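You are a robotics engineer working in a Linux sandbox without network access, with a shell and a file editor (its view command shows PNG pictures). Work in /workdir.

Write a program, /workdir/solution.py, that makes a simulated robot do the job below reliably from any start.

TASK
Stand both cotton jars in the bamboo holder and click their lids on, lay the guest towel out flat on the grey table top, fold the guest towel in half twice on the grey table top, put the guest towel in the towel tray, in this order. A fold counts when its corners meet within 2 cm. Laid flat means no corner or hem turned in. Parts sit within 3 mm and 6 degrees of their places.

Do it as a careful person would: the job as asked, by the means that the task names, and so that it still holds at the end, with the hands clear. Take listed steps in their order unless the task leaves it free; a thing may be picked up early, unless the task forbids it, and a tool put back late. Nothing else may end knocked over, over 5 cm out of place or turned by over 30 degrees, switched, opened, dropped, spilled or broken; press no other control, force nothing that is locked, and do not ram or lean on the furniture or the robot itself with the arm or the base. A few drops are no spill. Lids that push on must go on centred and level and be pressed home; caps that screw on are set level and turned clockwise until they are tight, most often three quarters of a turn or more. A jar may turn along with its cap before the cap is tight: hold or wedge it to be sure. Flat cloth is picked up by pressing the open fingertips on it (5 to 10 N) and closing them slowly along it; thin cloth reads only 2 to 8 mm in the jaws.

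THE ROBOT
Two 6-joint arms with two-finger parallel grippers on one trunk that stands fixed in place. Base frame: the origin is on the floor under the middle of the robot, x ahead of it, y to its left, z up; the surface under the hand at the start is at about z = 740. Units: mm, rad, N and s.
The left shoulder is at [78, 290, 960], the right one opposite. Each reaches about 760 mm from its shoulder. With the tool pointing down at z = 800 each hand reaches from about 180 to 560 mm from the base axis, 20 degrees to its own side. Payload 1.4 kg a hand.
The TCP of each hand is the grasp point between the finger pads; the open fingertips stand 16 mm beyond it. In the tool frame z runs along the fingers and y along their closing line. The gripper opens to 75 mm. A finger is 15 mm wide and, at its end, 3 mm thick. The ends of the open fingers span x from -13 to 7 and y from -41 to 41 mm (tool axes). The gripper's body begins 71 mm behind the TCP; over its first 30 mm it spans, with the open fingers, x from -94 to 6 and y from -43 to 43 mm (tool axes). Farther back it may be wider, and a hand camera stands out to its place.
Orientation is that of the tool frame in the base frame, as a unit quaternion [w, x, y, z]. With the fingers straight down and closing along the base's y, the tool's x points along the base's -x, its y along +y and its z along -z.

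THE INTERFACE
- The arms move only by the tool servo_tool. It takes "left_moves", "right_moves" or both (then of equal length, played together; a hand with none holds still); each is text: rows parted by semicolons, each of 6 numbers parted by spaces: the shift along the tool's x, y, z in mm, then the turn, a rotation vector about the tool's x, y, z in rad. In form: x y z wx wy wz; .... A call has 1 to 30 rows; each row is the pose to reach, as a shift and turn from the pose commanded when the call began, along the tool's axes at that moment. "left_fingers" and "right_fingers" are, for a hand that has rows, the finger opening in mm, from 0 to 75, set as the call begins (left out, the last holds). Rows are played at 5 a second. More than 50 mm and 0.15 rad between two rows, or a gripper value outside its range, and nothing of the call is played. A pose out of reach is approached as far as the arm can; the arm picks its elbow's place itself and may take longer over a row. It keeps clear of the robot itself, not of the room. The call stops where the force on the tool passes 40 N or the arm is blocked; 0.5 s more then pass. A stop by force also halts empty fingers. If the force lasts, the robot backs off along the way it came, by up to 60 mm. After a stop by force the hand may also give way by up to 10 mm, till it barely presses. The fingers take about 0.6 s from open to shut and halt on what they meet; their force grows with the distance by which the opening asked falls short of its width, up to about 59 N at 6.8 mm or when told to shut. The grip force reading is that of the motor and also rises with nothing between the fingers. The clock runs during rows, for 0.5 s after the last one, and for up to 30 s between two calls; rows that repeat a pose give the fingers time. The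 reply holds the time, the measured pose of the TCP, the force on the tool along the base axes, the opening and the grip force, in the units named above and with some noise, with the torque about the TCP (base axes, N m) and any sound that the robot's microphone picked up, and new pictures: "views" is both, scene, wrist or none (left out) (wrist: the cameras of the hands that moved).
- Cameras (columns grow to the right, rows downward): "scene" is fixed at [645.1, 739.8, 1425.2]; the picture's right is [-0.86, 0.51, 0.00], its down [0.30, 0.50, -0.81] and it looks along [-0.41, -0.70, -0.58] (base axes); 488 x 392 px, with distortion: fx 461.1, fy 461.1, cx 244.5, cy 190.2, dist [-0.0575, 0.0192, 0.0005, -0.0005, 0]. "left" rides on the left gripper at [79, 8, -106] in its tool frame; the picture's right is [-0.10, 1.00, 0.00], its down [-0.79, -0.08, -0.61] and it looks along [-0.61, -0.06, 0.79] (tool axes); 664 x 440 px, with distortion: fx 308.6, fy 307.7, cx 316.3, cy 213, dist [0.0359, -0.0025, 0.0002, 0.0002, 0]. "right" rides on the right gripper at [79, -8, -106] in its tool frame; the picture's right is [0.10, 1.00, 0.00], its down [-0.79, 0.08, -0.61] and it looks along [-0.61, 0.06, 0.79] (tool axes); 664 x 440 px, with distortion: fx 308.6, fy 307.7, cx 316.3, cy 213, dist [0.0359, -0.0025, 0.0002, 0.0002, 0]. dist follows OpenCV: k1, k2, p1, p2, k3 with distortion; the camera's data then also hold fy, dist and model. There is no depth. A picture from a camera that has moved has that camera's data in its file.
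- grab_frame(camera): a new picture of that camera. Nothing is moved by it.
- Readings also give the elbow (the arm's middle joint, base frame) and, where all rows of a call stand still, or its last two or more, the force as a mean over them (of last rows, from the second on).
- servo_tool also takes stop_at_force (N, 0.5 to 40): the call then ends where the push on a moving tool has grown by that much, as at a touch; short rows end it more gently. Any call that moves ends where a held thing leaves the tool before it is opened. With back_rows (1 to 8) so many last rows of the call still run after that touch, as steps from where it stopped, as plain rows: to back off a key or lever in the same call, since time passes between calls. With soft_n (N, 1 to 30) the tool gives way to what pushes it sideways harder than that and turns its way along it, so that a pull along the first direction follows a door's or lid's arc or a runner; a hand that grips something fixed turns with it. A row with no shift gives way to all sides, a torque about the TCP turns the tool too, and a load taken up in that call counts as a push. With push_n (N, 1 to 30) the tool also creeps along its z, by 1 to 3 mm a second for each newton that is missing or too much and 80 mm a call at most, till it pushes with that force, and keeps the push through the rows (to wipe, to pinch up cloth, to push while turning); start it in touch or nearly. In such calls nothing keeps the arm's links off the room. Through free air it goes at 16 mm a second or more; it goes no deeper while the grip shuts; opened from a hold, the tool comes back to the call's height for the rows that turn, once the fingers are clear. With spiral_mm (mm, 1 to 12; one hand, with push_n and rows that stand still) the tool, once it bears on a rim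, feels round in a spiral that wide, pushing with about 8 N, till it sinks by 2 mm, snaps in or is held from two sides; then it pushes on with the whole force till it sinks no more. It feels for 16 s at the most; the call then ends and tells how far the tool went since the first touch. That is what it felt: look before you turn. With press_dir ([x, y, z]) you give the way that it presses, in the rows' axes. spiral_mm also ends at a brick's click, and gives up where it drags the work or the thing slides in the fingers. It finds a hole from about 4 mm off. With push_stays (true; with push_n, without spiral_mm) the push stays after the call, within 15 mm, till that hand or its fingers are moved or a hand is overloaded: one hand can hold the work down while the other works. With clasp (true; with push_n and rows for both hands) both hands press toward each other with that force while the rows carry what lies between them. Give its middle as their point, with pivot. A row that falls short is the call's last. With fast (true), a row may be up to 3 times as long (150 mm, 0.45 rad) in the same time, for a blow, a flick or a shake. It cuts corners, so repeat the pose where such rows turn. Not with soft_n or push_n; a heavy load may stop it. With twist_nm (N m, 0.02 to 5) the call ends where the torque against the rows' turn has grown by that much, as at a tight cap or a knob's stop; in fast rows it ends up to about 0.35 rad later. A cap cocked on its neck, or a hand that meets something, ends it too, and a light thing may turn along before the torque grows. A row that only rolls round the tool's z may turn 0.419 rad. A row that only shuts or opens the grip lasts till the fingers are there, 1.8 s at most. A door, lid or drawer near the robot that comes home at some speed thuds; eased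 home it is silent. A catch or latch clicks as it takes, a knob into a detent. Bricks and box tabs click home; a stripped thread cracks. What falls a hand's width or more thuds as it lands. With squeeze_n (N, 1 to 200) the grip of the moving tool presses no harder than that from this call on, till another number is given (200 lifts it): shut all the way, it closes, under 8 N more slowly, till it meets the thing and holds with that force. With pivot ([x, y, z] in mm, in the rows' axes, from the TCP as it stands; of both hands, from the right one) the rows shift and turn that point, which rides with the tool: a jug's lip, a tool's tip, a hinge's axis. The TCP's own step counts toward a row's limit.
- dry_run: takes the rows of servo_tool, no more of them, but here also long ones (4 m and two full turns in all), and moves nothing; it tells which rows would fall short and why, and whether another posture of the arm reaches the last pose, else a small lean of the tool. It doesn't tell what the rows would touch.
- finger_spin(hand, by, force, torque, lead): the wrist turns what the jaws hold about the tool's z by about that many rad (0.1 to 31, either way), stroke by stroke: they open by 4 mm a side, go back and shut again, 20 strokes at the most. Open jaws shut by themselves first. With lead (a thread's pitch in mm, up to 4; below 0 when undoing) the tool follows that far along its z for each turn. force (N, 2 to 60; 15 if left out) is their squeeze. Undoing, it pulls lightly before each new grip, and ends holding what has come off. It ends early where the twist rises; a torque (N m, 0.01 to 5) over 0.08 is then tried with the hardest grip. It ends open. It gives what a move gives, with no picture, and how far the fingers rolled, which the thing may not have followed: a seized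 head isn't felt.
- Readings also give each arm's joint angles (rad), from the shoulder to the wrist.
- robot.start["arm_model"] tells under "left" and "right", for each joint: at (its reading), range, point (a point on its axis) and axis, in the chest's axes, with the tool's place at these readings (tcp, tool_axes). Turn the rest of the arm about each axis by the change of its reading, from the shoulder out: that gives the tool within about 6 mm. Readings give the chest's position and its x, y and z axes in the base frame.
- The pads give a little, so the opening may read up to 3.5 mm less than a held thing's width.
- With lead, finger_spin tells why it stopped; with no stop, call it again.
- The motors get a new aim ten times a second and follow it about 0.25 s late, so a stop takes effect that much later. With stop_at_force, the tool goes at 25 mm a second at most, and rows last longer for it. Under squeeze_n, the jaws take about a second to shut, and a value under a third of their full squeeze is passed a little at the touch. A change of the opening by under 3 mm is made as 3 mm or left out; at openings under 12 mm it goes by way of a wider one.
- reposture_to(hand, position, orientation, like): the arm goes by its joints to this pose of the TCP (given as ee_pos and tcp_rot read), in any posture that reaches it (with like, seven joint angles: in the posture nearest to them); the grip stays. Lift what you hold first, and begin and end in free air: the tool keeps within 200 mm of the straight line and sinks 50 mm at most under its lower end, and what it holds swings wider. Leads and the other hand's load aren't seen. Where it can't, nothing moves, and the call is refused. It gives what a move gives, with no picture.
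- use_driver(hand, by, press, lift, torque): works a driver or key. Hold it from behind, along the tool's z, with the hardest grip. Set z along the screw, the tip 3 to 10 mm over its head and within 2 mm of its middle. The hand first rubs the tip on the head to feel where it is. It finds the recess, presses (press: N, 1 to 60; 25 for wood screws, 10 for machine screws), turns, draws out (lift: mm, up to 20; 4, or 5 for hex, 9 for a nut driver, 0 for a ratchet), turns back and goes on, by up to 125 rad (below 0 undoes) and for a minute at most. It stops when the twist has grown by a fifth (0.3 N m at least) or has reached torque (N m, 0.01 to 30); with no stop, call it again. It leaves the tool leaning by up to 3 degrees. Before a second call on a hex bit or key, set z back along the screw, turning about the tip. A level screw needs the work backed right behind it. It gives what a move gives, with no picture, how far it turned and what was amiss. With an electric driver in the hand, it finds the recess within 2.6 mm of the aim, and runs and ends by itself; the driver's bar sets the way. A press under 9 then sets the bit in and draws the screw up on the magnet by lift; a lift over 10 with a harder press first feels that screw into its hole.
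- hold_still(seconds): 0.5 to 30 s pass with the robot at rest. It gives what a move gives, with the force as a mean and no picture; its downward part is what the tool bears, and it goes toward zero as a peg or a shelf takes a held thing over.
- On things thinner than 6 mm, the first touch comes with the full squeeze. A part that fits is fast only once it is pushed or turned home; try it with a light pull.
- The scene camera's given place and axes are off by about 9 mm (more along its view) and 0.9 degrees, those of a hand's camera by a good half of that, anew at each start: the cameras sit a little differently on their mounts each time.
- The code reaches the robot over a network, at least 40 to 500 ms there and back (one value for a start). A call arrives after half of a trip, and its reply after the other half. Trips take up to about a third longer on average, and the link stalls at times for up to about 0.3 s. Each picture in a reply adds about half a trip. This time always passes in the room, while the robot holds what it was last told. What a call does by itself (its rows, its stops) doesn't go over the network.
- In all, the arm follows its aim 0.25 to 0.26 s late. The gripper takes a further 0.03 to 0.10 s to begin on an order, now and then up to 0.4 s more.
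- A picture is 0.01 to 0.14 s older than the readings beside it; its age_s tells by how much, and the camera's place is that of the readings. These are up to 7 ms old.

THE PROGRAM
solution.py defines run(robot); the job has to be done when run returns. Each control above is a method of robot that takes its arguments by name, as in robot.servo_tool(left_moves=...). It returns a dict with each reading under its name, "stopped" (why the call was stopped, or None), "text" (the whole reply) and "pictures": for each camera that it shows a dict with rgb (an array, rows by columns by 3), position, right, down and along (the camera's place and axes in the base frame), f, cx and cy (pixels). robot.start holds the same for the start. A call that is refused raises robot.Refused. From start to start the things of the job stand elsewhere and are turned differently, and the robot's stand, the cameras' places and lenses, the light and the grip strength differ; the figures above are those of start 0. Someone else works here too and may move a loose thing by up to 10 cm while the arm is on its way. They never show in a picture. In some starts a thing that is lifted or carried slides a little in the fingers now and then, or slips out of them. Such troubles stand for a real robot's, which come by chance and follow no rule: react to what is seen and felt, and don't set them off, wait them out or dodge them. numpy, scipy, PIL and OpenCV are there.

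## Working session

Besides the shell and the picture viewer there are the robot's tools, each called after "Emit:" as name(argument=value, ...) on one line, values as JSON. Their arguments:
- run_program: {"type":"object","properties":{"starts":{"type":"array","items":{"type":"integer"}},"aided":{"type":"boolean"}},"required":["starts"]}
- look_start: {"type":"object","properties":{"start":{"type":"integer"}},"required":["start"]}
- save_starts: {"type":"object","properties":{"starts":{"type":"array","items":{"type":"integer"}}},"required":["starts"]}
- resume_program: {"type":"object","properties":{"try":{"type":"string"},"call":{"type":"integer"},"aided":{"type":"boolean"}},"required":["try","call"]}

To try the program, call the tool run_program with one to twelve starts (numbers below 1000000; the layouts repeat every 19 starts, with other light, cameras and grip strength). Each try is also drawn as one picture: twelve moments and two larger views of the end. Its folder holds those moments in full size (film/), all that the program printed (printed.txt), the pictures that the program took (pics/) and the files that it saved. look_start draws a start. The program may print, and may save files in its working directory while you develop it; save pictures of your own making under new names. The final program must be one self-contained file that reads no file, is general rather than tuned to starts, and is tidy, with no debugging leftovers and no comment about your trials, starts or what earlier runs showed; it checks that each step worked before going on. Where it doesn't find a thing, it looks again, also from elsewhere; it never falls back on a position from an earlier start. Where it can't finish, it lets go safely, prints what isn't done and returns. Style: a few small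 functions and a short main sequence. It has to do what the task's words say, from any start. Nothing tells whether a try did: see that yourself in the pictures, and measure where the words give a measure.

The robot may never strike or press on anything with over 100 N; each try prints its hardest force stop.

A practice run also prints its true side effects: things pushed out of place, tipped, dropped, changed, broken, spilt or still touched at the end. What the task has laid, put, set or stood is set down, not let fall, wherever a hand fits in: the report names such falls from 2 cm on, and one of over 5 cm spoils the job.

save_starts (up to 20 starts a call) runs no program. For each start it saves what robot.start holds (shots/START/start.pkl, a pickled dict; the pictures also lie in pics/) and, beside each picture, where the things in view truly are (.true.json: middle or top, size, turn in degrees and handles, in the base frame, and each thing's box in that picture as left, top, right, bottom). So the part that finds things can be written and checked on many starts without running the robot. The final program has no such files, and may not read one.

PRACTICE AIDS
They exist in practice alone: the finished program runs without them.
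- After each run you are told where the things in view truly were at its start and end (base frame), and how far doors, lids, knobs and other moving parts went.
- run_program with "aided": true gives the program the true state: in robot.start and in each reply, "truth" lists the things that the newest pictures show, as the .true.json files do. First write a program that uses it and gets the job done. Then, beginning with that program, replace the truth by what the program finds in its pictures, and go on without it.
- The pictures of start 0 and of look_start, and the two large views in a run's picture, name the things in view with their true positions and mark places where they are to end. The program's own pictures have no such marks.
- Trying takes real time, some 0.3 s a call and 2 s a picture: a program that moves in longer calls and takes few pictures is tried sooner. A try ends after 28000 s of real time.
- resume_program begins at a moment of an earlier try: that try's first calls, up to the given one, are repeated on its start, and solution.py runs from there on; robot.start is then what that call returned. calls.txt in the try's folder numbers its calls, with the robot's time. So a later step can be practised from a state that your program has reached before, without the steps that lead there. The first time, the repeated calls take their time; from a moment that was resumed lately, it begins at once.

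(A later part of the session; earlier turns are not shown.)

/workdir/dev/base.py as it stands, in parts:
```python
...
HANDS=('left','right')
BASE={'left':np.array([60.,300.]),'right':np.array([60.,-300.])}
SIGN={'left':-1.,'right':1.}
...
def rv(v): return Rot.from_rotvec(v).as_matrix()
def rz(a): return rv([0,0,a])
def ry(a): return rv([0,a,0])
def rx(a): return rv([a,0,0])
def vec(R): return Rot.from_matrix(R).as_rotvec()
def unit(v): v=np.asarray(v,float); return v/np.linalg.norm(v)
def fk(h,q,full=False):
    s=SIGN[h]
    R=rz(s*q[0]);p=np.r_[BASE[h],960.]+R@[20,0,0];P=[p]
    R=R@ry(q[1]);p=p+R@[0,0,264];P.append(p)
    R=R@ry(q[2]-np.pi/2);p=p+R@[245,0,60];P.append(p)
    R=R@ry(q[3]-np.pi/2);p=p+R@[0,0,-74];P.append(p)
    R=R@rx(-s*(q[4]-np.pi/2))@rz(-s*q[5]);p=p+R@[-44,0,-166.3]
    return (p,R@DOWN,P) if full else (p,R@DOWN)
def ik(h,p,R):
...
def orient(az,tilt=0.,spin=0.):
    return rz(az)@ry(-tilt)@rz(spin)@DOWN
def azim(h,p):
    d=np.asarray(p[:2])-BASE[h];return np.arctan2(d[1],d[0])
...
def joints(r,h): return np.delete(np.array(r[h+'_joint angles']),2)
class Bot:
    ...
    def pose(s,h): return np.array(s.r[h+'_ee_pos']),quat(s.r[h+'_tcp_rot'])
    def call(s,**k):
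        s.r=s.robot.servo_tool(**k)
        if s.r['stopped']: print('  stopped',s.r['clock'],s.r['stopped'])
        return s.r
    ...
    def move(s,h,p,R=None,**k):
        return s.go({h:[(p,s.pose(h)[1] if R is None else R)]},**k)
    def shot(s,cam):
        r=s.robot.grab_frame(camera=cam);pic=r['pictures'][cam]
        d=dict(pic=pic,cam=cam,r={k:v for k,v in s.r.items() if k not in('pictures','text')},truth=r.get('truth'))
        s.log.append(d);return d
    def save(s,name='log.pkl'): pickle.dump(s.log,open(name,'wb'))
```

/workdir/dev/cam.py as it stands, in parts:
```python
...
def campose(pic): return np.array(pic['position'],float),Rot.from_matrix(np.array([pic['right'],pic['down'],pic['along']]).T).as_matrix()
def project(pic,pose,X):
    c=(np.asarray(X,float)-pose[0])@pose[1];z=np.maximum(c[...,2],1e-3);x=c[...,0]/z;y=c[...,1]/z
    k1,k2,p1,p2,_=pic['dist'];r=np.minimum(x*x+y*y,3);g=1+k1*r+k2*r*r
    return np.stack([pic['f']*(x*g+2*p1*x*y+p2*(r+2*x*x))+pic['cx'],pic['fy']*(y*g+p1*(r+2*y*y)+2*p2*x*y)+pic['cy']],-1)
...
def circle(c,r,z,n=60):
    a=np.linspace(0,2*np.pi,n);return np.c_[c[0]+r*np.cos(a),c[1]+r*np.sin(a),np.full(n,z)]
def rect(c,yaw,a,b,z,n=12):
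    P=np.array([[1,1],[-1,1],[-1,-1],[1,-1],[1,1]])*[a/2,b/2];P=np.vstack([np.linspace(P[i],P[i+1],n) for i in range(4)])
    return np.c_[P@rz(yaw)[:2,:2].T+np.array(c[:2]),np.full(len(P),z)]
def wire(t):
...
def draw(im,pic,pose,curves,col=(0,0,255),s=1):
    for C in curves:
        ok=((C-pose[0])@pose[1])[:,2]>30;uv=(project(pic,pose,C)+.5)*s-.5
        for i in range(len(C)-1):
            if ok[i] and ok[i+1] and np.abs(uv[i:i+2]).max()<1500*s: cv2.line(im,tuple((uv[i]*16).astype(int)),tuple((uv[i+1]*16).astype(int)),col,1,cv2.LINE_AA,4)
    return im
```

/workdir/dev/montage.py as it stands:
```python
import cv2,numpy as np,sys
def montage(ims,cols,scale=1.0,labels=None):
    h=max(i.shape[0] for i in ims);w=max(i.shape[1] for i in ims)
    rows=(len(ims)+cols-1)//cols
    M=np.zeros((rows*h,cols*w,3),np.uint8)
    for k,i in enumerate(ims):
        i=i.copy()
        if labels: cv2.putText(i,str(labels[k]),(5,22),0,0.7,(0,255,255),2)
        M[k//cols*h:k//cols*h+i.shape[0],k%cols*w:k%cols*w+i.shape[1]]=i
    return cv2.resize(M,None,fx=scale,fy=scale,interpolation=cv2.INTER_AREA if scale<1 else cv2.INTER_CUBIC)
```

```bash
cd /workdir; cat > dev/edge.py <<'E'
from cam import *
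from scipy.ndimage import map_coordinates
NOM={'left':(np.array([79.5,7.9,-105.7]),rv([-0.496,-0.548,1.602])),'right':(np.array([79.5,-7.9,-105.7]),rv([-0.533,-0.484,1.416]))}
FING=np.array([[6.3,60,-48.8],[6,45.1,-12.1],[5.8,40.2,16],[4.6,37.9,16],[-5.1,37.6,15.2],[-17.5,37.6,1.4],[-45,39.3,-30]])
def samp(g,u): return map_coordinates(g,[u[...,1],u[...,0]],order=1,mode='nearest')
def chans(pic):
    a=cv2.GaussianBlur(pic['rgb'].astype(np.float32),(0,0),0.7);f=a[::4,::4].reshape(-1,3)
    s=(f.max(1)-f.min(1))/(f.max(1)+1);l=f.mean(1);ok=(s<0.22)&(l>0.6*np.percentile(l,90))
    a=a/np.median(f[ok],0)
    return dict(wood=a[...,0]-a[...,2],green=2*(a[...,1]-a[...,0]),lum=a.mean(2),dark=-a.mean(2))
def hull(pic,pose,P,step=3):
    if (((P-pose[0])@pose[1])[:,2]<30).any(): return np.zeros((0,3)),np.zeros((0,3))
    u=project(pic,pose,P);k=cv2.convexHull(u.astype(np.float32),returnPoints=False)[:,0];X=[];T=[]
    for a,b in zip(k,np.roll(k,-1)):
        n=int(min(60,max(1,np.linalg.norm(u[a]-u[b])/step)));t=((np.arange(n)+.5)/n)[:,None]
        X.append(P[a]*(1-t)+P[b]*t);T.append(np.tile(P[b]-P[a],(n,1)))
    return np.vstack(X),np.vstack(T)
def normals(pic,pose,X,T):
    u=project(pic,pose,X);t=project(pic,pose,X+0.01*T/np.linalg.norm(T,axis=1,keepdims=True))-u
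    t/=np.linalg.norm(t,axis=1,keepdims=True)+1e-12;return u,np.c_[t[:,1],-t[:,0]]
def find(g,u,n,w,signed=True,thr=0.03):
    o=np.arange(-w-1,w+1.1,.25);P=samp(g,u[:,None]+o[None,:,None]*n[:,None])
    D=P[:,:-4]-P[:,4:];o=o[2:-2]
    if not signed: D=abs(D)
    k=D.argmax(1);s=D[np.arange(len(k)),k]
    return u+n*o[k][:,None],(s>thr)&(k>0)&(k<D.shape[1]-1)
DIM=dict(hl=160,hw=73,ht=760,pr=26,pd=40,lr=24.5,l0=748,l1=752.5,jr=24.5,ji=21.5,jt=809,jb=741.5,tl=230,tw=290,tt=764)
def model(t,D=DIM):
    c=np.array(t.get('centre',t.get('top')),float);n=t['name'];y=np.radians(t.get('yaw',0));C=lambda c,r,z:circle(c,r,z,49)[:-1]
    if n=='bamboo holder':
        d=rz(y)[:,0]*D['pd']
        return [(np.vstack([rect(c,y,D['hl'],D['hw'],z,1) for z in (740,D['ht'])]),'wood',True),(C(c+d,D['pr'],D['ht']),'dark',True),(C(c-d,D['pr'],D['ht']),'dark',True)]
    if 'jar' in n:
        S=np.vstack([C(c,D['jr'],D['jt']),C(c,D['jr'],D['jb'])])
        return [(S,'green',True)] if 'pad' in n else [(C(c,D['ji'],D['jt']),'dark',True)]
    if 'lid' in n: return [(np.vstack([C(c,D['lr'],D['l0']),C(c,D['lr'],D['l1'])]),'wood',True)]
    if n=='towel tray': return [(np.vstack([rect(c,y,D['tl'],D['tw'],z,1) for z in (741,D['tt'])]),'dark',True)]
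    return []
def gripper_mask(pic,h,m,op=75):
    M=np.zeros(pic['rgb'].shape[:2],np.uint8);mt=(NOM[h][0]+m[:3],NOM[h][1]@rv(m[3:]*0.01))
    for s in (1,-1):
        F=np.vstack([FING,[[-45,39,-70],[6,62,-75]]])-[0,(75-op)/2,0]
        cv2.fillPoly(M,[project(pic,mt,F*[1,s,1]).astype(np.int32)],1)
    M[int(project(pic,mt,np.array([6,0,-60.]))[1])-15:]=1
    return cv2.dilate(M,np.ones((11,11),np.uint8))
E
cat > dev/truepose.py <<'E'
import sys;sys.path.insert(0,'/workdir/dev')
from edge import *
from montage import *
from scipy.optimize import least_squares
np.set_printoptions(precision=2)
GM=pickle.load(open('tmp/grip.pkl','rb'))[1]
out=[];ims=[]
for s in (0,19,38):
    L=pickle.load(open(f'runs/006_start{s}/log.pkl','rb'));TR={}
    for d in L:
        for t in d['truth']: TR[t['name'],tuple(t.get('centre',t.get('top')))]=t
    TR=list(TR.values());prev={h:np.zeros(6) for h in HANDS}
    for i,d in enumerate(L):
        h=d['cam'];pic=d['pic']
        if h=='scene':continue
        m=GM[2*s+(h=='right')];ch=chans(pic);mask=gripper_mask(pic,h,m);c0=campose(pic)
        Rt=c0[1]@NOM[h][1].T;c0=(c0[0]+Rt@m[:3],c0[1]@rv(m[3:]*.01))
        P=lambda x:(c0[0]+x[:3],c0[1]@rv(x[3:]*.01))
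        x=prev[h].copy()
        for w in (20,14,9,5,3,2,2):
            XS=[];ES=[];NS=[]
            for t in TR:
                cur=[(hull(pic,P(x),S),k,sg) for S,k,sg in model(t)]
                if t['name']=='grey table top':
                    B=rect(t['top'],np.radians(t['yaw']),1380,680,740,120);T=np.gradient(B,axis=0)+1e-6;ok=((B-c0[0])@c0[1])[:,2]>100
                    cur=[((B[ok],T[ok]),'lum',False)]
                for (X,T),k,sg in cur:
                    if not len(X) or (w>9 and k=='dark' and t['name']!='towel tray'):continue
                    u,n=normals(pic,P(x),X,T);e,ok=find(ch[k],u,n,w,sg)
                    ok&=(u[:,0]>4)&(u[:,0]<660)&(u[:,1]>4)&(u[:,1]<436);ok[ok]&=mask[u[ok,1].astype(int),u[ok,0].astype(int)]==0
                    XS.append(X[ok]);ES.append(e[ok]);NS.append(n[ok])
            X,E,N=map(np.vstack,(XS,ES,NS))
            f=lambda x:np.r_[((project(pic,P(x),X)-E)*N).sum(1),x/[10,10,10,3,3,3]]
            r=least_squares(f,x,loss='cauchy',f_scale=w/5);x=r.x
        prev[h]=x if len(X)>200 else prev[h]
        cov=np.linalg.inv(r.jac.T@r.jac);tool=(campose(pic)[0]-Rt@NOM[h][0],Rt)
        c=P(x);Rtrue=c[1]@(NOM[h][1]@rv(m[3:]*.01)).T;ptrue=c[0]-Rtrue@(NOM[h][0]+m[:3])
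        out.append(dict(s=s,i=i,h=h,q=joints(d['r'],h),tool=tool,cam=c,m=m,X=X,E=E,N=N,pic={k:v for k,v in pic.items() if k!='rgb'},r=d['r']))
        if s==0:print(i,h[0],len(X),'%.2f'%np.median(abs(r.fun)),ptrue-tool[0],np.degrees(vec(Rt.T@Rtrue)),np.sqrt(np.diag(cov))[:3],joints(d['r'],h))
        if s==0 and i in(3,8,12,20,30,33):
            ims.append(draw(pic['rgb'][...,::-1].copy(),pic,c,sum([wire(t) for t in TR],[])))
pickle.dump(out,open('tmp/true.pkl','wb'));cv2.imwrite('tmp/v.png',montage(ims,3))
E
python3 dev/truepose.py
```

```text
1 l 260 0.46 [-3.04 -3.1   2.88] [ 0.77 -1.97  2.83] [0.77 0.62 0.91] [0.49 0.19 1.67 1.28 1.57 0.49]
2 r 227 0.51 [-9.7   5.38 10.22] [-3.17 -3.63  0.22] [1.54 1.19 0.77] [0.58 0.34 1.48 1.33 1.56 0.57]
3 l 348 0.34 [-0.37 -0.14  7.72] [-1.22 -1.34  2.46] [0.38 0.54 0.46] [-0.02  0.15  2.28  0.13  1.25 -0.45]
4 l 310 0.72 [ 1.85 -2.5   2.53] [-1.62 -0.31  3.08] [0.55 0.53 0.46] [ 0.13  0.53  1.44  1.01  1.25 -1.09]
5 l 478 0.32 [-1.03 -0.49  4.66] [-1.23 -1.47  2.54] [0.35 0.42 0.34] [ 0.01  0.09  2.17  0.42  1.29 -0.52]
6 l 467 0.28 [-0.83 -0.32  4.93] [-1.17 -1.43  2.63] [0.39 0.48 0.35] [ 0.01  0.06  2.13  0.5   1.29 -0.52]
7 l 475 0.30 [-0.93  0.07  5.04] [-1.28 -1.48  2.51] [0.39 0.45 0.34] [ 0.01  0.09  2.17  0.42  1.29 -0.52]
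8 l 461 0.45 [-1.11  0.83  4.79] [-1.39 -1.41  2.49] [0.44 0.39 0.38] [-0.06  0.1   2.17  0.44  1.27 -0.57]
9 l 472 0.47 [-1.05 -0.11  4.8 ] [-1.2  -1.54  2.46] [0.32 0.47 0.32] [ 0.07  0.09  2.18  0.4   1.32 -0.46]
10 l 463 0.27 [-1.01  0.16  4.65] [-1.31 -1.44  2.41] [0.37 0.44 0.35] [ 0.01  0.09  2.18  0.41  1.3  -0.51]
11 l 253 0.46 [ 0.9  -3.04  2.57] [-1.09 -0.91  2.07] [0.73 0.95 0.8 ] [ 0.24  0.79  0.96  1.33  1.53 -0.48]
12 l 388 0.50 [-4.81 -7.02  3.64] [ 1.34 -0.79  0.28] [0.36 0.67 0.51] [0.75 0.35 1.87 0.78 2.24 1.34]
13 l 290 0.74 [-2.86 -0.32  2.43] [ 2.21 -1.54  2.27] [0.79 0.47 0.66] [0.3  0.35 1.72 1.04 1.61 0.9 ]
14 l 337 0.48 [ 0.15 -1.87  2.23] [ 0.69 -2.04  1.51] [0.5  0.75 0.76] [ 0.15 -0.16  2.29  0.53  1.75  0.34]
15 l 324 0.52 [ 1.7  -1.45  1.98] [-1.44 -0.68  2.59] [0.66 0.61 0.6 ] [ 0.03  0.51  1.38  1.09  1.34 -1.  ]
16 l 236 0.41 [-1.34 -0.51 11.39] [ 1.24 -0.33  2.53] [0.94 1.1  2.23] [0.42 0.65 1.1  1.31 1.64 0.7 ]
17 l 428 0.28 [0.38 2.46 4.95] [-1.55 -0.89  2.45] [0.41 0.37 0.39] [ 0.    0.38  1.86  0.52  1.2  -0.73]
18 l 395 0.27 [-2.23 -1.74  6.72] [-0.64 -1.85  2.07] [0.43 0.43 0.62] [ 0.29 -0.13  2.26  0.4   1.5  -0.09]
19 l 363 0.29 [-2.76 -1.79  7.87] [-0.77 -1.69  1.91] [0.58 0.55 0.94] [ 0.29 -0.15  2.2   0.48  1.51 -0.09]
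20 l 394 0.29 [-1.96 -0.84  6.55] [-0.73 -1.84  1.99] [0.39 0.43 0.61] [ 0.29 -0.13  2.26  0.41  1.51 -0.09]
21 l 390 0.27 [-1.82 -1.35  6.12] [-0.83 -1.85  2.12] [0.33 0.41 0.5 ] [ 0.22 -0.14  2.27  0.41  1.47 -0.14]
22 l 398 0.32 [-2.91 -2.7   6.9 ] [-0.51 -1.83  2.07] [0.51 0.49 0.69] [ 0.37 -0.1   2.24  0.41  1.55 -0.03]
23 l 395 0.28 [-2.05 -1.7   6.29] [-0.76 -1.85  2.03] [0.42 0.42 0.62] [ 0.3  -0.13  2.26  0.41  1.52 -0.08]
24 l 325 0.63 [-2.26 -1.07  3.42] [ 1.73 -1.37  1.66] [0.58 0.87 1.  ] [0.57 0.09 1.98 0.78 1.96 0.91]
25 l 350 0.48 [-3.63 -5.03  1.28] [ 1.7  -0.93  1.01] [0.43 0.49 0.58] [0.69 0.36 1.69 0.95 2.09 1.28]
26 l 278 0.27 [ 0.28 -1.85 -2.9 ] [ 0.25 -2.52  1.94] [0.54 0.93 0.86] [0.16 0.18 1.64 1.07 1.64 0.23]
27 l 339 0.46 [-4.61 -5.68  5.11] [ 1.73 -0.8   0.4 ] [0.5  0.54 0.87] [0.64 0.14 1.87 0.93 2.09 1.2 ]
28 l 260 0.35 [-5.77  6.84  4.01] [ 2.75 -1.73  2.13] [1.78 1.29 1.27] [0.2  0.42 1.35 1.31 1.64 0.7 ]
29 r 180 0.26 [ 1.85 -7.31  4.79] [-2.99 -4.81  0.01] [0.87 1.12 0.89] [-0.4   0.23  1.94  0.78  1.64  0.37]
30 r 493 0.51 [-8.33 10.46  7.26] [ 1.45 -4.44 -1.93] [0.62 0.24 0.39] [ 0.74  0.89  0.99  0.8   1.35 -0.42]
31 r 227 0.46 [ 7.   -9.53  5.74] [-2.02 -4.64 -0.32] [1.32 0.85 1.15] [-0.3  -0.05  1.95  1.04  1.59  0.1 ]
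32 r 220 0.42 [  7.78 -10.08   5.92] [-2.   -4.56 -0.23] [1.44 1.03 1.35] [-0.29 -0.05  1.88  1.12  1.59  0.1 ]
33 r 227 0.48 [ 7.5  -9.72  5.43] [-2.02 -4.71 -0.27] [1.26 0.91 1.1 ] [-0.29 -0.05  1.95  1.05  1.59  0.1 ]
34 r 224 0.46 [ 6.59 -6.28  6.71] [-2.3  -4.43 -0.19] [1.32 0.81 1.11] [-0.22 -0.07  1.97  1.05  1.6   0.17]
35 r 223 0.49 [  7.27 -11.34   5.42] [-1.65 -4.62 -0.39] [1.26 0.88 1.16] [-0.36 -0.03  1.94  1.04  1.59  0.04]
36 r 225 0.44 [ 7.74 -8.99  5.57] [-2.01 -4.57 -0.39] [1.29 0.82 1.1 ] [-0.29 -0.04  1.96  1.04  1.59  0.1 ]
37 r 456 0.53 [-4.91  9.83  7.34] [ 2.73 -3.61 -2.44] [0.98 0.38 0.76] [ 0.63  0.64  1.13  1.    1.21 -0.75]
38 r 170 0.26 [ -4.64 -21.83  -2.91] [-2.63 -4.87 -0.46] [0.68 0.58 0.62] [-0.79  0.36  1.74  1.03  1.57 -0.01]
39 r 420 0.50 [-8.84 12.01  7.87] [-0.22 -5.12 -0.84] [0.88 0.56 0.73] [ 0.72  0.5   1.47  0.71  1.54 -0.04]
40 r 265 0.27 [ -6.35 -20.99   3.78] [-4.49 -4.59 -0.36] [1.36 1.06 0.96] [-0.57  0.04  1.9   0.99  1.64  0.28]
41 r 397 0.48 [-16.32  13.02   7.1 ] [-3.04 -3.4   0.38] [0.4  0.41 0.53] [1.06 0.71 1.34 0.52 1.93 0.5 ]
42 r 263 0.25 [ 0.19 -3.1   2.33] [-4.93  1.79  3.22] [0.77 1.61 0.7 ] [ 0.01 -0.09  2.42  0.8   2.2   1.56]
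43 r 184 0.77 [ 2.78  6.85 23.51] [-1.71  0.67 -0.28] [1.81 1.16 1.45] [ 0.72  0.89  0.92  0.84  1.24 -0.54]
44 r 230 0.52 [  4.1  -15.5    9.47] [-4.43 -1.05  0.04] [1.16 1.37 1.11] [-0.51 -0.06  1.92  1.21  1.65  0.93]
45 r 228 0.45 [  1.57 -16.89   7.02] [-5.06 -1.17 -0.18] [1.58 1.34 1.32] [-0.51 -0.07  1.85  1.29  1.65  0.93]
46 r 234 0.48 [  4.25 -15.43   9.64] [-4.42 -0.98  0.08] [0.89 1.37 1.18] [-0.51 -0.07  1.92  1.22  1.65  0.93]
47 r 255 0.48 [  6.14 -11.54  10.61] [-4.31 -0.92  0.18] [1.   1.03 1.13] [-0.44 -0.1   1.95  1.22  1.66  0.99]
48 r 226 0.30 [ -3.6  -22.6    1.85] [-6.03 -1.43 -0.22] [1.22 1.15 1.  ] [-0.58 -0.03  1.9   1.21  1.66  0.87]
49 r 227 0.50 [  3.86 -15.64   9.51] [-4.34 -1.09  0.1 ] [1.12 1.3  1.19] [-0.52 -0.07  1.93  1.21  1.66  0.92]
50 r 320 0.60 [ 10.28 -15.75  33.62] [-0.   -1.99 -5.04] [1.95 1.23 1.95] [ 0.45  0.54  1.43  0.73  1.07 -0.79]
```

View /workdir/tmp/v.png

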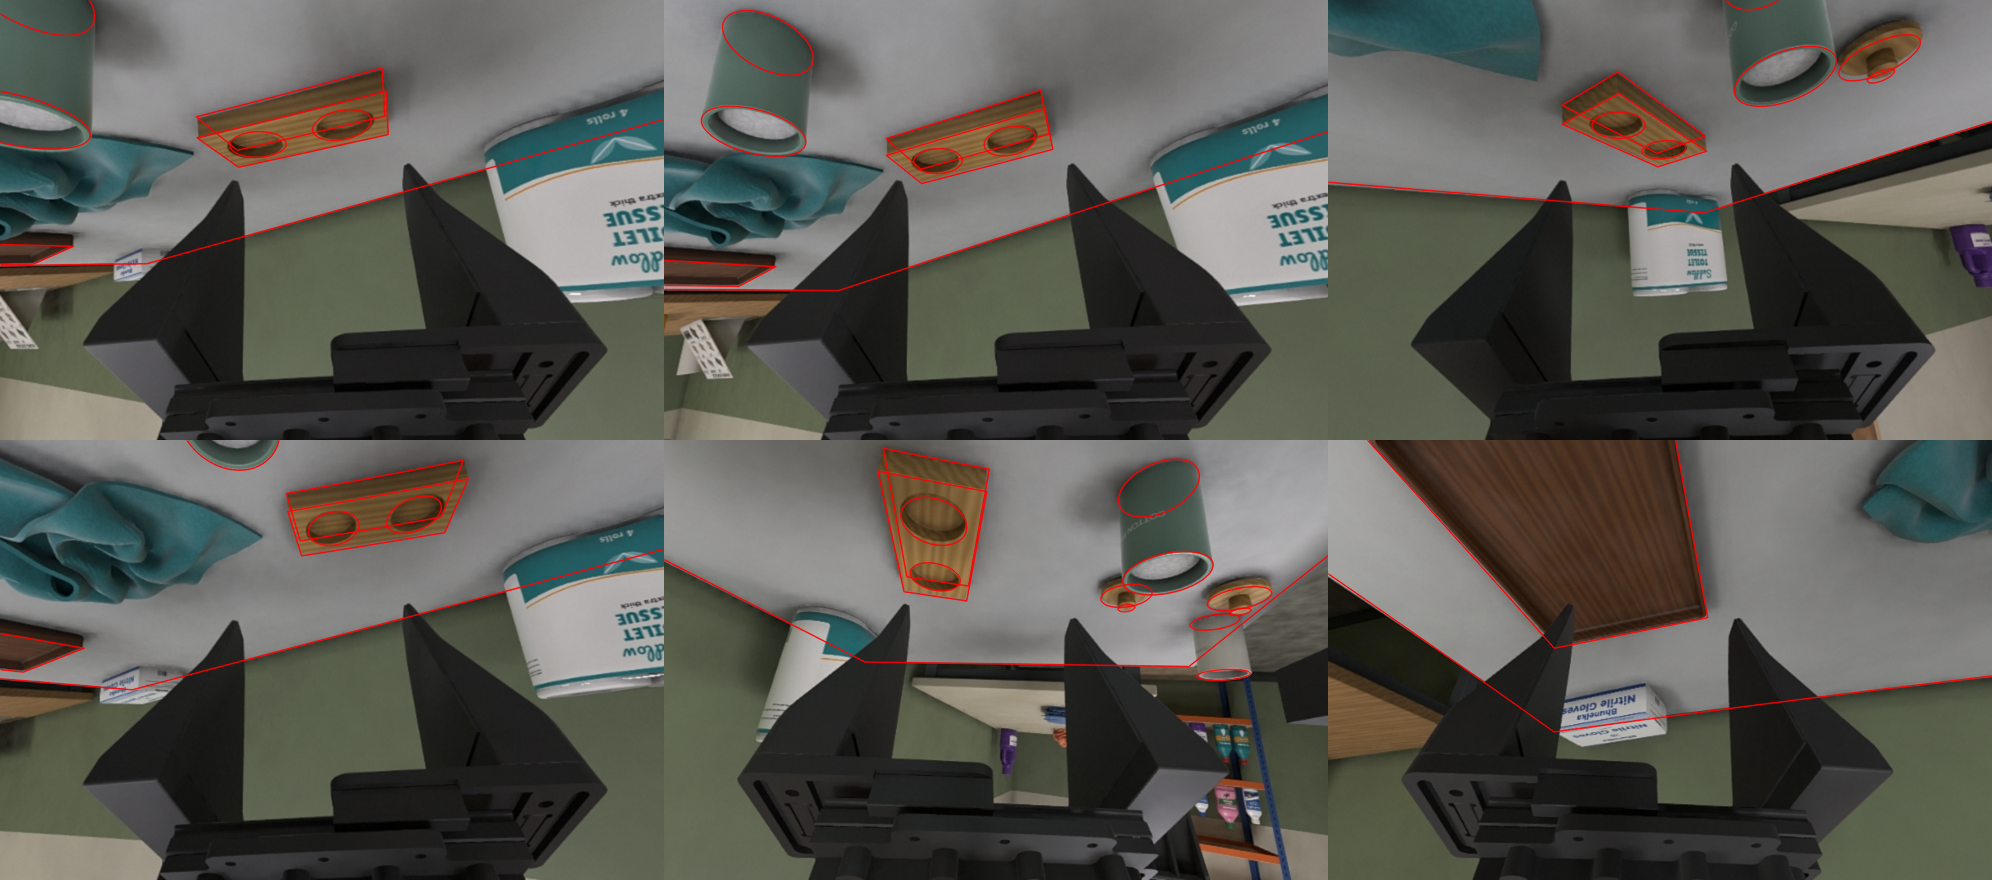

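```bash
cd /workdir; cat > dev/errfit.py <<'E'
import sys;sys.path.insert(0,'/workdir/dev')
from edge import *
from scipy.optimize import least_squares
np.set_printoptions(precision=2)
O=pickle.load(open('tmp/true.pkl','rb'))
def axes(h,q):
    s=SIGN[h];R=rz(s*q[0]);y=R[:,1];R4=R@ry(q[1]+q[2]+q[3]-np.pi);R5=R4@rx(-s*(q[4]-np.pi/2))
    return np.array([[0,0,s],y,y,y,-s*R4[:,0],-s*R5[:,2]])
def torque(h,q):
    p,R,P=fk(h,q,True);A=axes(h,q);piv=[np.r_[BASE[h],960],P[0],P[1],P[2],P[3],P[3]]
    C=[((P[0]+P[1])/2,1.3,1),((P[1]+P[2])/2,1.0,2),((P[2]+P[3])/2,.45,3),(P[3]+R[:,2]*15,.4,4),(P[3]+R@[8,0,80],.75,5)]
    return np.array([sum(A[j]@np.cross(c-piv[j],[0,0,-9.81*m]) for c,m,k in C if k>=j) for j in range(6)])/1000
for o in O: o['qq']=ik(o['h'],*o['tool']);o['tau']=torque(o['h'],o['qq'])
print(O[3]['tau'],O[3]['qq']-O[3]['q'])
def tool(o,x,mode):
    dq=x[:6]*.01+(x[6:12]*.001*o['tau'] if 'c' in mode else 0)
    p,R=fk(o['h'],o['qq']+dq)
    if 't' in mode: p=p+R@x[12:15];R=R@rv(x[15:18]*.01)
    if 'b' in mode: B=rv(x[21:24]*.01);c=np.r_[BASE[o['h']],960];p=c+B@(p-c)+x[18:21];R=B@R
    return p,R
def camp(o,x,mode):
    p,R=tool(o,x,mode);h=o['h'];m=o['m']
    return p+R@(NOM[h][0]+m[:3]),R@NOM[h][1]@rv(m[3:]*.01)
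for s in (0,19,38):
  for h in HANDS:
    D=[o for o in O if o['s']==s and o['h']==h]
    for o in D:
        f=lambda y:((project(o['pic'],(o['cam'][0]+y[:3],o['cam'][1]@rv(y[3:]*.01)),o['X'])-o['E'])*o['N']).sum(1)
        r0=f(np.zeros(6));J=np.array([f(np.eye(6)[i]*.01)-r0 for i in range(6)]).T*100;w=1/(1+(r0/.6)**2)
        H=J.T@(J*w[:,None])/30+np.eye(6)*1e-3;o['W']=np.linalg.cholesky(H).T
    for mode in ('','c','t','ct','cb','ctb'):
        def dev(o,x): c=camp(o,x,mode);return np.r_[c[0]-o['cam'][0],vec(o['cam'][1].T@c[1])*100]
        res=lambda x:np.r_[np.concatenate([o['W']@dev(o,x) for o in D]),x/np.r_[[5]*6,[20]*6,[5]*3,[3]*3,[5]*3,[3]*3]]
        r=least_squares(res,np.zeros(24),loss='soft_l1');dv=np.array([dev(o,r.x) for o in D])
        print(s,h[0],'%3s'%mode,'%5.0f'%r.cost,np.median(abs(dv),0),r.x[:6],r.x[7:12] if 'c' in mode else '',r.x[12:18] if 't' in mode else '',r.x[18:] if 'b' in mode else '')
E
python3 dev/errfit.py
```

```text
[ 0.    9.61  5.37  0.24  0.15 -0.  ] [-0.  0.  0. -0.  0. -0.]
0 l       166 [1.99 1.36 2.32 0.26 0.72 0.23] [ 1.04 -3.01  3.18 -3.71  0.63 -2.86]   
0 l   c    84 [1.28 1.78 1.4  0.29 0.65 0.12] [ 0.88 -5.26  3.27 -3.5   0.47 -3.02] [ 2.83 -0.48  7.66 23.91  0.13]  
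0 l   t   120 [0.91 1.15 1.93 0.29 0.42 0.25] [ 0.45 -2.25  1.75 -3.05  0.23 -2.11]  [ 2.52 -1.72 -2.25 -0.33  0.34  1.01] 
0 l  ct    66 [0.95 0.94 1.2  0.39 0.47 0.15] [ 0.76 -3.52  2.6  -4.26  0.36 -2.1 ] [ 1.95  0.66 -2.88 -3.01  0.16] [ 1.01 -0.59 -4.21 -0.34  0.51  0.82] 
0 l  cb    49 [0.77 0.74 0.97 0.22 0.27 0.1 ] [-0.22 -0.5  -0.39 -4.06  0.52 -3.85] [ 1.18  2.35  4.49 20.13  0.03]  [-8.17 -3.44  2.8  -0.4  -0.73  0.08]
0 l ctb    40 [0.44 0.85 0.69 0.14 0.29 0.08] [-0.33  0.83 -0.79 -3.89  0.6  -3.02] [ 0.76  2.28 -0.76 10.55  0.02] [-1.94  0.85 -3.29  0.4   0.79  0.83] [-10.11  -3.82  -2.76  -0.51  -1.89   0.12]
0 r       490 [9.35 9.   4.74 1.27 2.52 0.28] [-0.63 -2.9   1.08 -5.77 -0.71  0.24]   
0 r   c   405 [ 4.29 15.54  6.18  1.64  2.32  0.77] [ 1.32 -8.69 16.3  -6.98  0.03  1.59] [  4.19 -22.69  28.58 -11.53  -0.05]  
0 r   t   327 [5.4  7.21 2.44 1.11 1.14 0.69] [  3.93   1.15   5.87 -13.03   1.05   2.34]  [ -4.18 -11.89 -22.33  -2.16  -1.6    1.82] 
0 r  ct   303 [3.93 7.49 2.91 1.29 1.15 0.31] [  4.32  -0.31   7.61 -11.42   0.69   2.48] [-0.21 -6.14 52.03 51.13 -0.11] [ -3.32 -13.68 -13.22  -1.48  -2.07   1.93] 
0 r  cb    87 [4.04 1.   2.43 0.45 0.56 0.46] [ 0.09  3.22 -2.01 -9.44 -2.24 -0.61] [ 0.15  2.15 -0.33 24.18 -0.06]  [-22.27  -6.24   6.76   0.16  -1.83   0.03]
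0 r ctb    84 [4.1  1.14 2.59 0.36 0.65 0.49] [ 0.22  3.44 -1.19 -9.   -2.1  -0.36] [ 0.1  -0.65  0.17  9.31 -0.05] [-0.26 -0.72 -3.79 -0.02  0.24 -0.01] [-21.89  -5.99   2.02   0.16  -1.88   0.08]
19 l       163 [2.31 1.52 2.29 0.26 0.73 0.17] [ 1.31 -2.78  2.93 -3.66  0.73 -2.56]   
19 l   c    84 [1.53 1.4  0.85 0.3  0.75 0.14] [ 1.03 -5.12  3.17 -3.52  0.49 -2.82] [ 2.82 -0.57  8.12 23.18  0.06]  
19 l   t   116 [1.24 1.24 1.94 0.14 0.5  0.2 ] [ 0.56 -2.14  1.49 -2.83  0.22 -2.03]  [ 2.5  -1.73 -2.16 -0.33  0.34  0.99] 
19 l  ct    63 [1.03 0.89 1.04 0.34 0.49 0.12] [ 0.89 -3.43  2.57 -4.06  0.38 -1.97] [ 1.93  0.26 -2.02 -2.73  0.06] [ 1.07 -0.64 -3.86 -0.36  0.45  0.79] 
19 l  cb    46 [0.74 0.69 0.62 0.18 0.32 0.08] [-0.18 -0.55 -0.21 -3.92  0.59 -3.8 ] [ 1.22  2.14  4.52 21.4  -0.11]  [-7.48 -3.99  2.61 -0.52 -0.84  0.07]
19 l ctb    38 [0.6  0.75 0.53 0.1  0.35 0.12] [-0.18  0.58 -0.49 -3.58  0.71 -2.9 ] [ 0.96  1.58  0.68 12.22 -0.13] [-1.75  0.81 -3.46  0.24  0.76  0.8 ] [-9.1  -3.97 -3.47 -0.73 -1.96  0.06]
19 r      1742 [18.08  8.08 11.42  3.23  2.79  1.67] [ 0.19  0.97 -6.09  0.27 -0.95  1.2 ]   
19 r   c  1664 [ 8.42 13.81  7.6   2.46  2.72  1.37] [ 1.57 -6.66 13.16 -3.59 -0.16  2.26] [  4.34 -23.75  12.48   2.86  -0.21]  
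19 r   t  1613 [ 9.66 14.3   5.    1.83  2.58  1.77] [  3.19   2.43   3.59 -10.99  -0.46   2.42]  [ -3.59  -6.33 -24.19  -0.08  -1.9    1.61] 
19 r  ct  1609 [ 9.36 15.19  5.04  1.78  2.53  1.78] [ 3.1   1.55  5.11 -9.53 -0.63  2.31] [ 0.02 -4.76 18.32 44.46 -0.21] [ -2.94  -6.03 -18.94   0.06  -2.27   1.55] 
19 r  cb  1428 [4.15 2.19 4.33 0.6  0.63 0.55] [ 0.04  4.33 -3.95 -9.2  -2.41 -0.84] [-0.05  5.   -5.96 34.39 -0.12]  [-22.24  -4.44   9.66   0.13  -2.03   0.01]
19 r ctb  1419 [4.13 2.16 4.82 0.67 0.75 0.57] [-0.15  4.84 -3.49 -8.85 -2.55 -0.45] [-0.14  2.42 -7.87  6.2  -0.11] [-0.42  1.03 -6.42  0.5   0.36 -0.32] [-22.66  -3.7    3.01   0.13  -2.06  -0.05]
38 l       163 [2.15 1.55 2.13 0.28 0.83 0.22] [ 1.2  -2.76  3.02 -3.84  0.78 -2.44]   
38 l   c    92 [1.47 1.81 1.15 0.46 0.79 0.15] [ 1.12 -4.65  2.69 -3.52  0.68 -2.53] [ 2.29  0.47  3.41 24.21  0.23]  
38 l   t   119 [0.75 0.95 1.89 0.15 0.29 0.26] [ 0.57 -2.19  1.69 -3.07  0.22 -1.73]  [ 2.46 -2.02 -1.71 -0.67  0.3   0.93] 
38 l  ct    71 [1.02 1.08 0.86 0.39 0.34 0.16] [ 0.82 -2.9   2.36 -4.13  0.41 -1.72] [ 1.27  1.09 -7.36  0.11  0.17] [ 0.64 -1.17 -3.91 -0.52  0.44  0.79] 
38 l  cb    53 [0.53 0.55 1.38 0.22 0.26 0.11] [-0.02 -0.07  0.29 -3.92  0.55 -3.22] [ 1.19  1.33  5.03 28.17 -0.06]  [-7.01 -3.3   1.4  -0.32 -1.6   0.01]
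38 l ctb    42 [0.33 0.65 0.76 0.13 0.17 0.16] [ 0.19  1.97 -0.07 -3.44  0.61 -2.17] [ 0.51  0.15 -0.79 14.17 -0.11] [-2.99 -0.34 -4.26 -0.19  1.17  0.79] [-9.58 -0.77 -7.12 -0.87 -3.19 -0.07]
38 r       538 [14.76  6.8   3.33  0.85  2.17  1.12] [-0.11 -3.25  2.18 -6.85 -0.65  0.59]   
38 r   c   433 [ 6.05 12.29  5.04  1.61  1.98  0.85] [ 1.48 -9.68 16.87 -8.37 -0.1   1.65] [  4.59 -20.23  12.    -1.99  -0.11]  
38 r   t   375 [10.03  9.03  1.61  1.06  1.35  1.34] [  4.49   0.65   6.94 -14.03   1.1    2.8 ]  [ -5.11 -12.07 -22.86  -1.82  -1.17   2.03] 
38 r  ct   344 [5.95 7.91 4.24 1.11 1.05 0.89] [  3.46  -4.34   8.49 -15.48  -0.18   1.71] [ 1.86  3.07 21.22  2.17 -0.16] [ -8.27 -10.6  -18.29  -0.74  -0.59   1.48] 
38 r  cb   101 [3.53 1.21 1.68 0.55 0.49 0.27] [-0.27  2.16 -1.51 -9.15 -2.43 -1.11] [ 0.49  0.55  5.58 20.99 -0.08]  [-23.58  -2.48   2.32   0.06  -1.63  -0.1 ]
38 r ctb    93 [3.16 1.02 1.34 0.43 0.49 0.21] [-0.17  1.44 -0.47 -9.16 -2.29 -0.77] [ 0.77 -1.18 -0.05 -7.47 -0.05] [-2.27 -0.62 -7.73 -0.05  0.78 -0.18] [-22.81  -1.84  -6.39  -0.03  -1.52  -0.06]
```

```bash
cd /workdir; cat > dev/truepose2.py <<'E'
import sys,json;sys.path.insert(0,'/workdir/dev')
from edge import *
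from scipy.optimize import least_squares
np.set_printoptions(precision=1)
GM=pickle.load(open('tmp/grip.pkl','rb'))[1]
def truth(s):
    TR={}
    for c in ('scene','left','right'):
        for t in json.load(open(f'shots/{s}/pics/000_{c}.true.json'))['things']: TR[t['name'],tuple(t.get('centre',t.get('top')))]=t
    return list(TR.values())
def fitpose(pic,h,m,TR,x0=None):
        ch=chans(pic);mask=gripper_mask(pic,h,m);c0=campose(pic)
        Rt=c0[1]@NOM[h][1].T;c0=(c0[0]+Rt@m[:3],c0[1]@rv(m[3:]*.01))
        P=lambda x:(c0[0]+x[:3],c0[1]@rv(x[3:]*.01))
        x=np.zeros(6)
        for w in (35,28,20,14,9,5,3,2,2):
            XS=[];ES=[];NS=[]
            for t in TR:
                cur=[(hull(pic,P(x),S),k,sg) for S,k,sg in model(t)]
                if t['name']=='grey table top':
                    B=rect(t['top'],np.radians(t['yaw']),1380,680,740,120);T=np.gradient(B,axis=0)+1e-6;ok=((B-c0[0])@c0[1])[:,2]>100
                    cur=[((B[ok],T[ok]),'lum',False)]
                for (X,T),k,sg in cur:
                    if not len(X) or (w>9 and k=='dark' and t['name']!='towel tray'):continue
                    u,n=normals(pic,P(x),X,T);e,ok=find(ch[k],u,n,w,sg)
                    ok&=(u[:,0]>4)&(u[:,0]<660)&(u[:,1]>4)&(u[:,1]<436);ok[ok]&=mask[u[ok,1].astype(int),u[ok,0].astype(int)]==0
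                    XS.append(X[ok]);ES.append(e[ok]);NS.append(n[ok])
            X,E,N=map(np.vstack,(XS,ES,NS))
            f=lambda x:np.r_[((project(pic,P(x),X)-E)*N).sum(1),x/[10,10,10,3,3,3]]
            r=least_squares(f,x,loss='cauchy',f_scale=w/5);x=r.x
        tool=(campose(pic)[0]-Rt@NOM[h][0],Rt)
        c=P(x);Rtrue=c[1]@(NOM[h][1]@rv(m[3:]*.01)).T;ptrue=c[0]-Rtrue@(NOM[h][0]+m[:3])
        return len(X),np.median(abs(r.fun)),ptrue-tool[0],np.degrees(vec(Rt.T@Rtrue))
if __name__=='__main__':
  for s in (0,19,38,2,21,5,24,6,25,7,26,10,29,13,32,14,33,17,36):
    d=pickle.load(open(f'shots/{s}/start.pkl','rb'))
    print(s,*['| %d %.2f %s %s'%fitpose(d['pictures'][h],h,GM[2*s+(h=='right')],truth(s)) for h in HANDS])
E
python3 dev/truepose2.py
```

```text
0 | 260 0.47 [-3.  -3.1  2.8] [ 0.8 -2.   2.8] | 281 0.48 [-3.8 14.2 -3.8] [-3.4 -4.3 -0.6]
19 | 246 0.48 [-3.5 -2.3  2.4] [ 1.1 -2.3  2.6] | 296 0.51 [-3.8 16.  -3.3] [-3.4 -4.3 -0.6]
38 | 368 0.53 [  0.2   7.3 -12.9] [ 0.2 -2.   1.8] | 327 0.48 [-4.9 16.4 -3.9] [-3.2 -4.4 -0.3]
2 | 324 0.27 [ 1.1  1.1 -1.9] [-0.9 -1.1 -1.9] | 299 0.49 [-2.2 10.8 -2.2] [-0.2 -3.9 -4.9]
21 | 404 0.49 [1.6 1.9 1.2] [-0.7 -1.4 -2. ] | 351 0.52 [-2.   7.3 -2.3] [-0.5 -4.2 -5.2]
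5 | 307 0.25 [ 0.1  1.3 -1. ] [ 0.3 -0.4 -3.5] | 250 0.27 [ 3.1  0.6 -3.9] [ 1.9 -0.1 -1. ]
24 | 371 0.27 [-1.4  2.6 -1.3] [ 0.5 -0.9 -3.5] | 215 0.31 [ 1.3 -0.3 -4.2] [ 1.9 -0.6 -1. ]
6 | 359 0.68 [0.  6.1 6.5] [ 1.5 -1.8  1.9] | 239 0.29 [ 1.4 -5.  -8.2] [ 1.4 -0.9 -4.1]
25 | 411 0.70 [1.4 4.9 3.6] [ 1.2 -2.   1.8] | 206 0.25 [ 2.1  2.5 -4. ] [ 2.  -0.1 -3.9]
7 | 345 0.49 [-0.7  1.3  1.3] [ 0.6 -1.9  0.4] | 260 0.27 [ 2.4 -3.8 -4.1] [ 4.  -1.  -3.4]
26 | 130 0.31 [  0.8   1.8 -10.5] [-0.3 -2.   0.2] | 255 0.31 [ 2.6 -0.7 -4.4] [ 4.5 -0.6 -3.2]
10 | 342 0.42 [ 1.1  3.1 -0.3] [ 0.2 -2.   3.4] | 220 0.37 [-0.2  4.8 -8.9] [-0.5 -1.3 -1.2]
29 | 300 0.46 [1.8 3.2 3.2] [ 0.8 -1.8  3.1] | 269 0.47 [-0.3  2.6 -4.6] [-0.  -1.2 -1.4]
13 | 313 0.47 [-1.8  4.   0.9] [ 2.  -0.8  0.4] | 330 0.49 [-1.1  1.  -3.7] [ 0.1 -0.6  0.3]
32 | 333 0.50 [-0.5  3.6 -0.3] [ 2.3 -1.1  0.5] | 318 0.46 [-0.7  2.3 -3.4] [ 0.3 -0.5  0.3]
14 | 273 0.53 [-1.   4.   0.1] [-1.9  2.8  0.6] | 261 0.25 [ 0.4 -0.5 -1.9] [0.  0.7 1.1]
33 | 199 0.51 [  4.6 -10.4  -9.5] [3.7 2.1 0.5] | 295 0.26 [-1.6 -1.  -1.8] [-0.1  0.5  1.1]
17 | 351 0.49 [-1.  -0.4  1. ] [ 0.6  2.  -1.2] | 326 0.48 [ 0.1 -0.2 -3.7] [ 1.   1.6 -0.2]
36 | 322 0.70 [ -1.8  -3.1 -12.1] [ 4.7 -2.2 -1.6] | 317 0.27 [ 3.3 -5.4 -5. ] [ 0.9  1.7 -0.5]
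```

```bash
cd /workdir; cat > dev/cal0.py <<'E'
def axes(h,q):
    s=SIGN[h];R=rz(s*q[0]);y=R[:,1];R4=R@ry(q[1]+q[2]+q[3]-np.pi);R5=R4@rx(-s*(q[4]-np.pi/2))
    return np.array([[0,0,s],y,y,y,-s*R4[:,0],-s*R5[:,2]])
def torque(h,q):
    p,R,P=fk(h,q,True);A=axes(h,q);piv=[np.r_[BASE[h],960],P[0],P[1],P[2],P[3],P[3]]
    C=[((P[0]+P[1])/2,1.3,1),((P[1]+P[2])/2,1.0,2),((P[2]+P[3])/2,.45,3),(P[3]+R[:,2]*15,.4,4),(P[3]+R@[8,0,80],.75,5)]
    return np.array([sum(A[j]@np.cross(c-piv[j],[0,0,-9.81*m]) for c,m,k in C if k>=j) for j in range(6)])/1000
CAL={'left':np.array([-0.22,-0.5,-0.39,-4.06,0.52,-3.85,0,1.18,2.35,4.49,20.13,0,-8.17,-3.44,2.8,-0.4,-0.73,0.08]),
 'right':np.array([0.09,3.22,-2.01,-9.44,-2.24,-0.61,0,0.15,2.15,-0.33,24.18,0,-22.27,-6.24,6.76,0.16,-1.83,0.03])}
def truepose(h,q):
    x=CAL[h];p,R=fk(h,q+x[:6]*.01+x[6:12]*.001*torque(h,q));B=rv(x[15:18]*.01);c=np.r_[BASE[h],960]
    return c+B@(p-c)+x[12:15],B@R
class CBot(Bot):
    def pose(s,h):
        p,R=Bot.pose(s,h);q=ik(h,p,R)
        return truepose(h,joints(s.r,h) if q is None else q)
    def toread(s,h,p,R):
        a,A=np.array(p,float),R
        for _ in range(3):
            q=ik(h,a,A)
            if q is None: break
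            t,T=truepose(h,q);a=a+p-t;A=R@T.T@A
        return a,A
    def rows(s,h,path):
        p0,R0=Bot.pose(s,h)
        return '; '.join(' '.join('%.4f'%x for x in np.r_[R0.T@(p-p0),vec(R0.T@R)]) for p,R in [s.toread(h,*w) for w in path])
    def go(s,ways,step=42,**k): return Bot.go(s,ways,step=step,**k)
    def steps(s,a,b,step,turn=0.125): return Bot.steps(s,a,b,step,turn)
    def still(s,hs,n,fingers=None,**k):
        for h in ([hs] if isinstance(hs,str) else hs):
            k[h+'_moves']=';'.join(['0 0 0 0 0 0']*n)
            if fingers is not None: k[h+'_fingers']=fingers
        return s.call(**k)
    def towel(s):
        w=[t for t in s.r['truth'] if t['name']=='guest towel']
        return w[0] if w else None
    def st(s,tag,h='left'):
        r=s.r;w=s.towel()
        if not hasattr(s,'t0'): s.t0=time.time()
        print(tag,'t%.0f/%.0f'%(r['clock'],time.time()-s.t0),s.pose(h)[0],'Fz',r[h+'_ft_force'][2],'op',r[h+'_opening'],r[h+'_finger_force'],(str([[int(x) for x in c] for c in w['own_corners']]).replace(' ',''),w['lies_open']) if w else None)
E
cat > dev/x4.py <<'E'
def pinch(b,h,P,R,op,push,squeeze,lift=50):
    b.go({h:[([P[0],P[1],790],R),([P[0],P[1],772],R)]},fingers=op,hold=1)
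    b.move(h,[P[0],P[1],745],R,step=5,stop_at_force=5)
    b.still(h,3,push_n=push);b.st('press',h);b.shot(h)
    b.still(h,6,push_n=push,fingers=0,squeeze_n=squeeze);b.st('shut',h);b.shot(h)
    b.move(h,b.pose(h)[0]+[0,0,lift],step=12);b.st('lift',h);b.shot(h)
    return b.r[h+'_opening']
def run(robot):
    b=CBot(robot);h='left'
    b.move('right',[330,-380,960],orient(0.3,0.5))
    k=int(round(robot.start['pictures']['scene']['f']))
    c=np.array([497,75,743.]);d=unit([-0.5,-0.86,0]);az=azim(h,c)
    V=[(45,60,7,40,0),(35,70,7,40,1.45),(40,45,10,200,0)]
    dist,op,push,sq,spin=V[{461:0,432:1}.get(k,2)]
    P=c+dist*d;R=orient(az+spin,np.radians(10 if not spin else 0))
    b.go({h:[([P[0],P[1],900],R)]})
    if pinch(b,h,P,R,op,push,sq)>0.5:
        b.move(h,[430,-40,1200],orient(azim(h,[430,-40]),np.radians(65)),step=25,hold=4);b.st('high');b.shot('scene')
        b.move('right',[270,-260,1000],orient(0.95,np.radians(60)));b.st('look');b.shot('right')
    b.save()
E
cat dev/base.py dev/cal0.py dev/x4.py > solution.py
```

```text
(no output)
```

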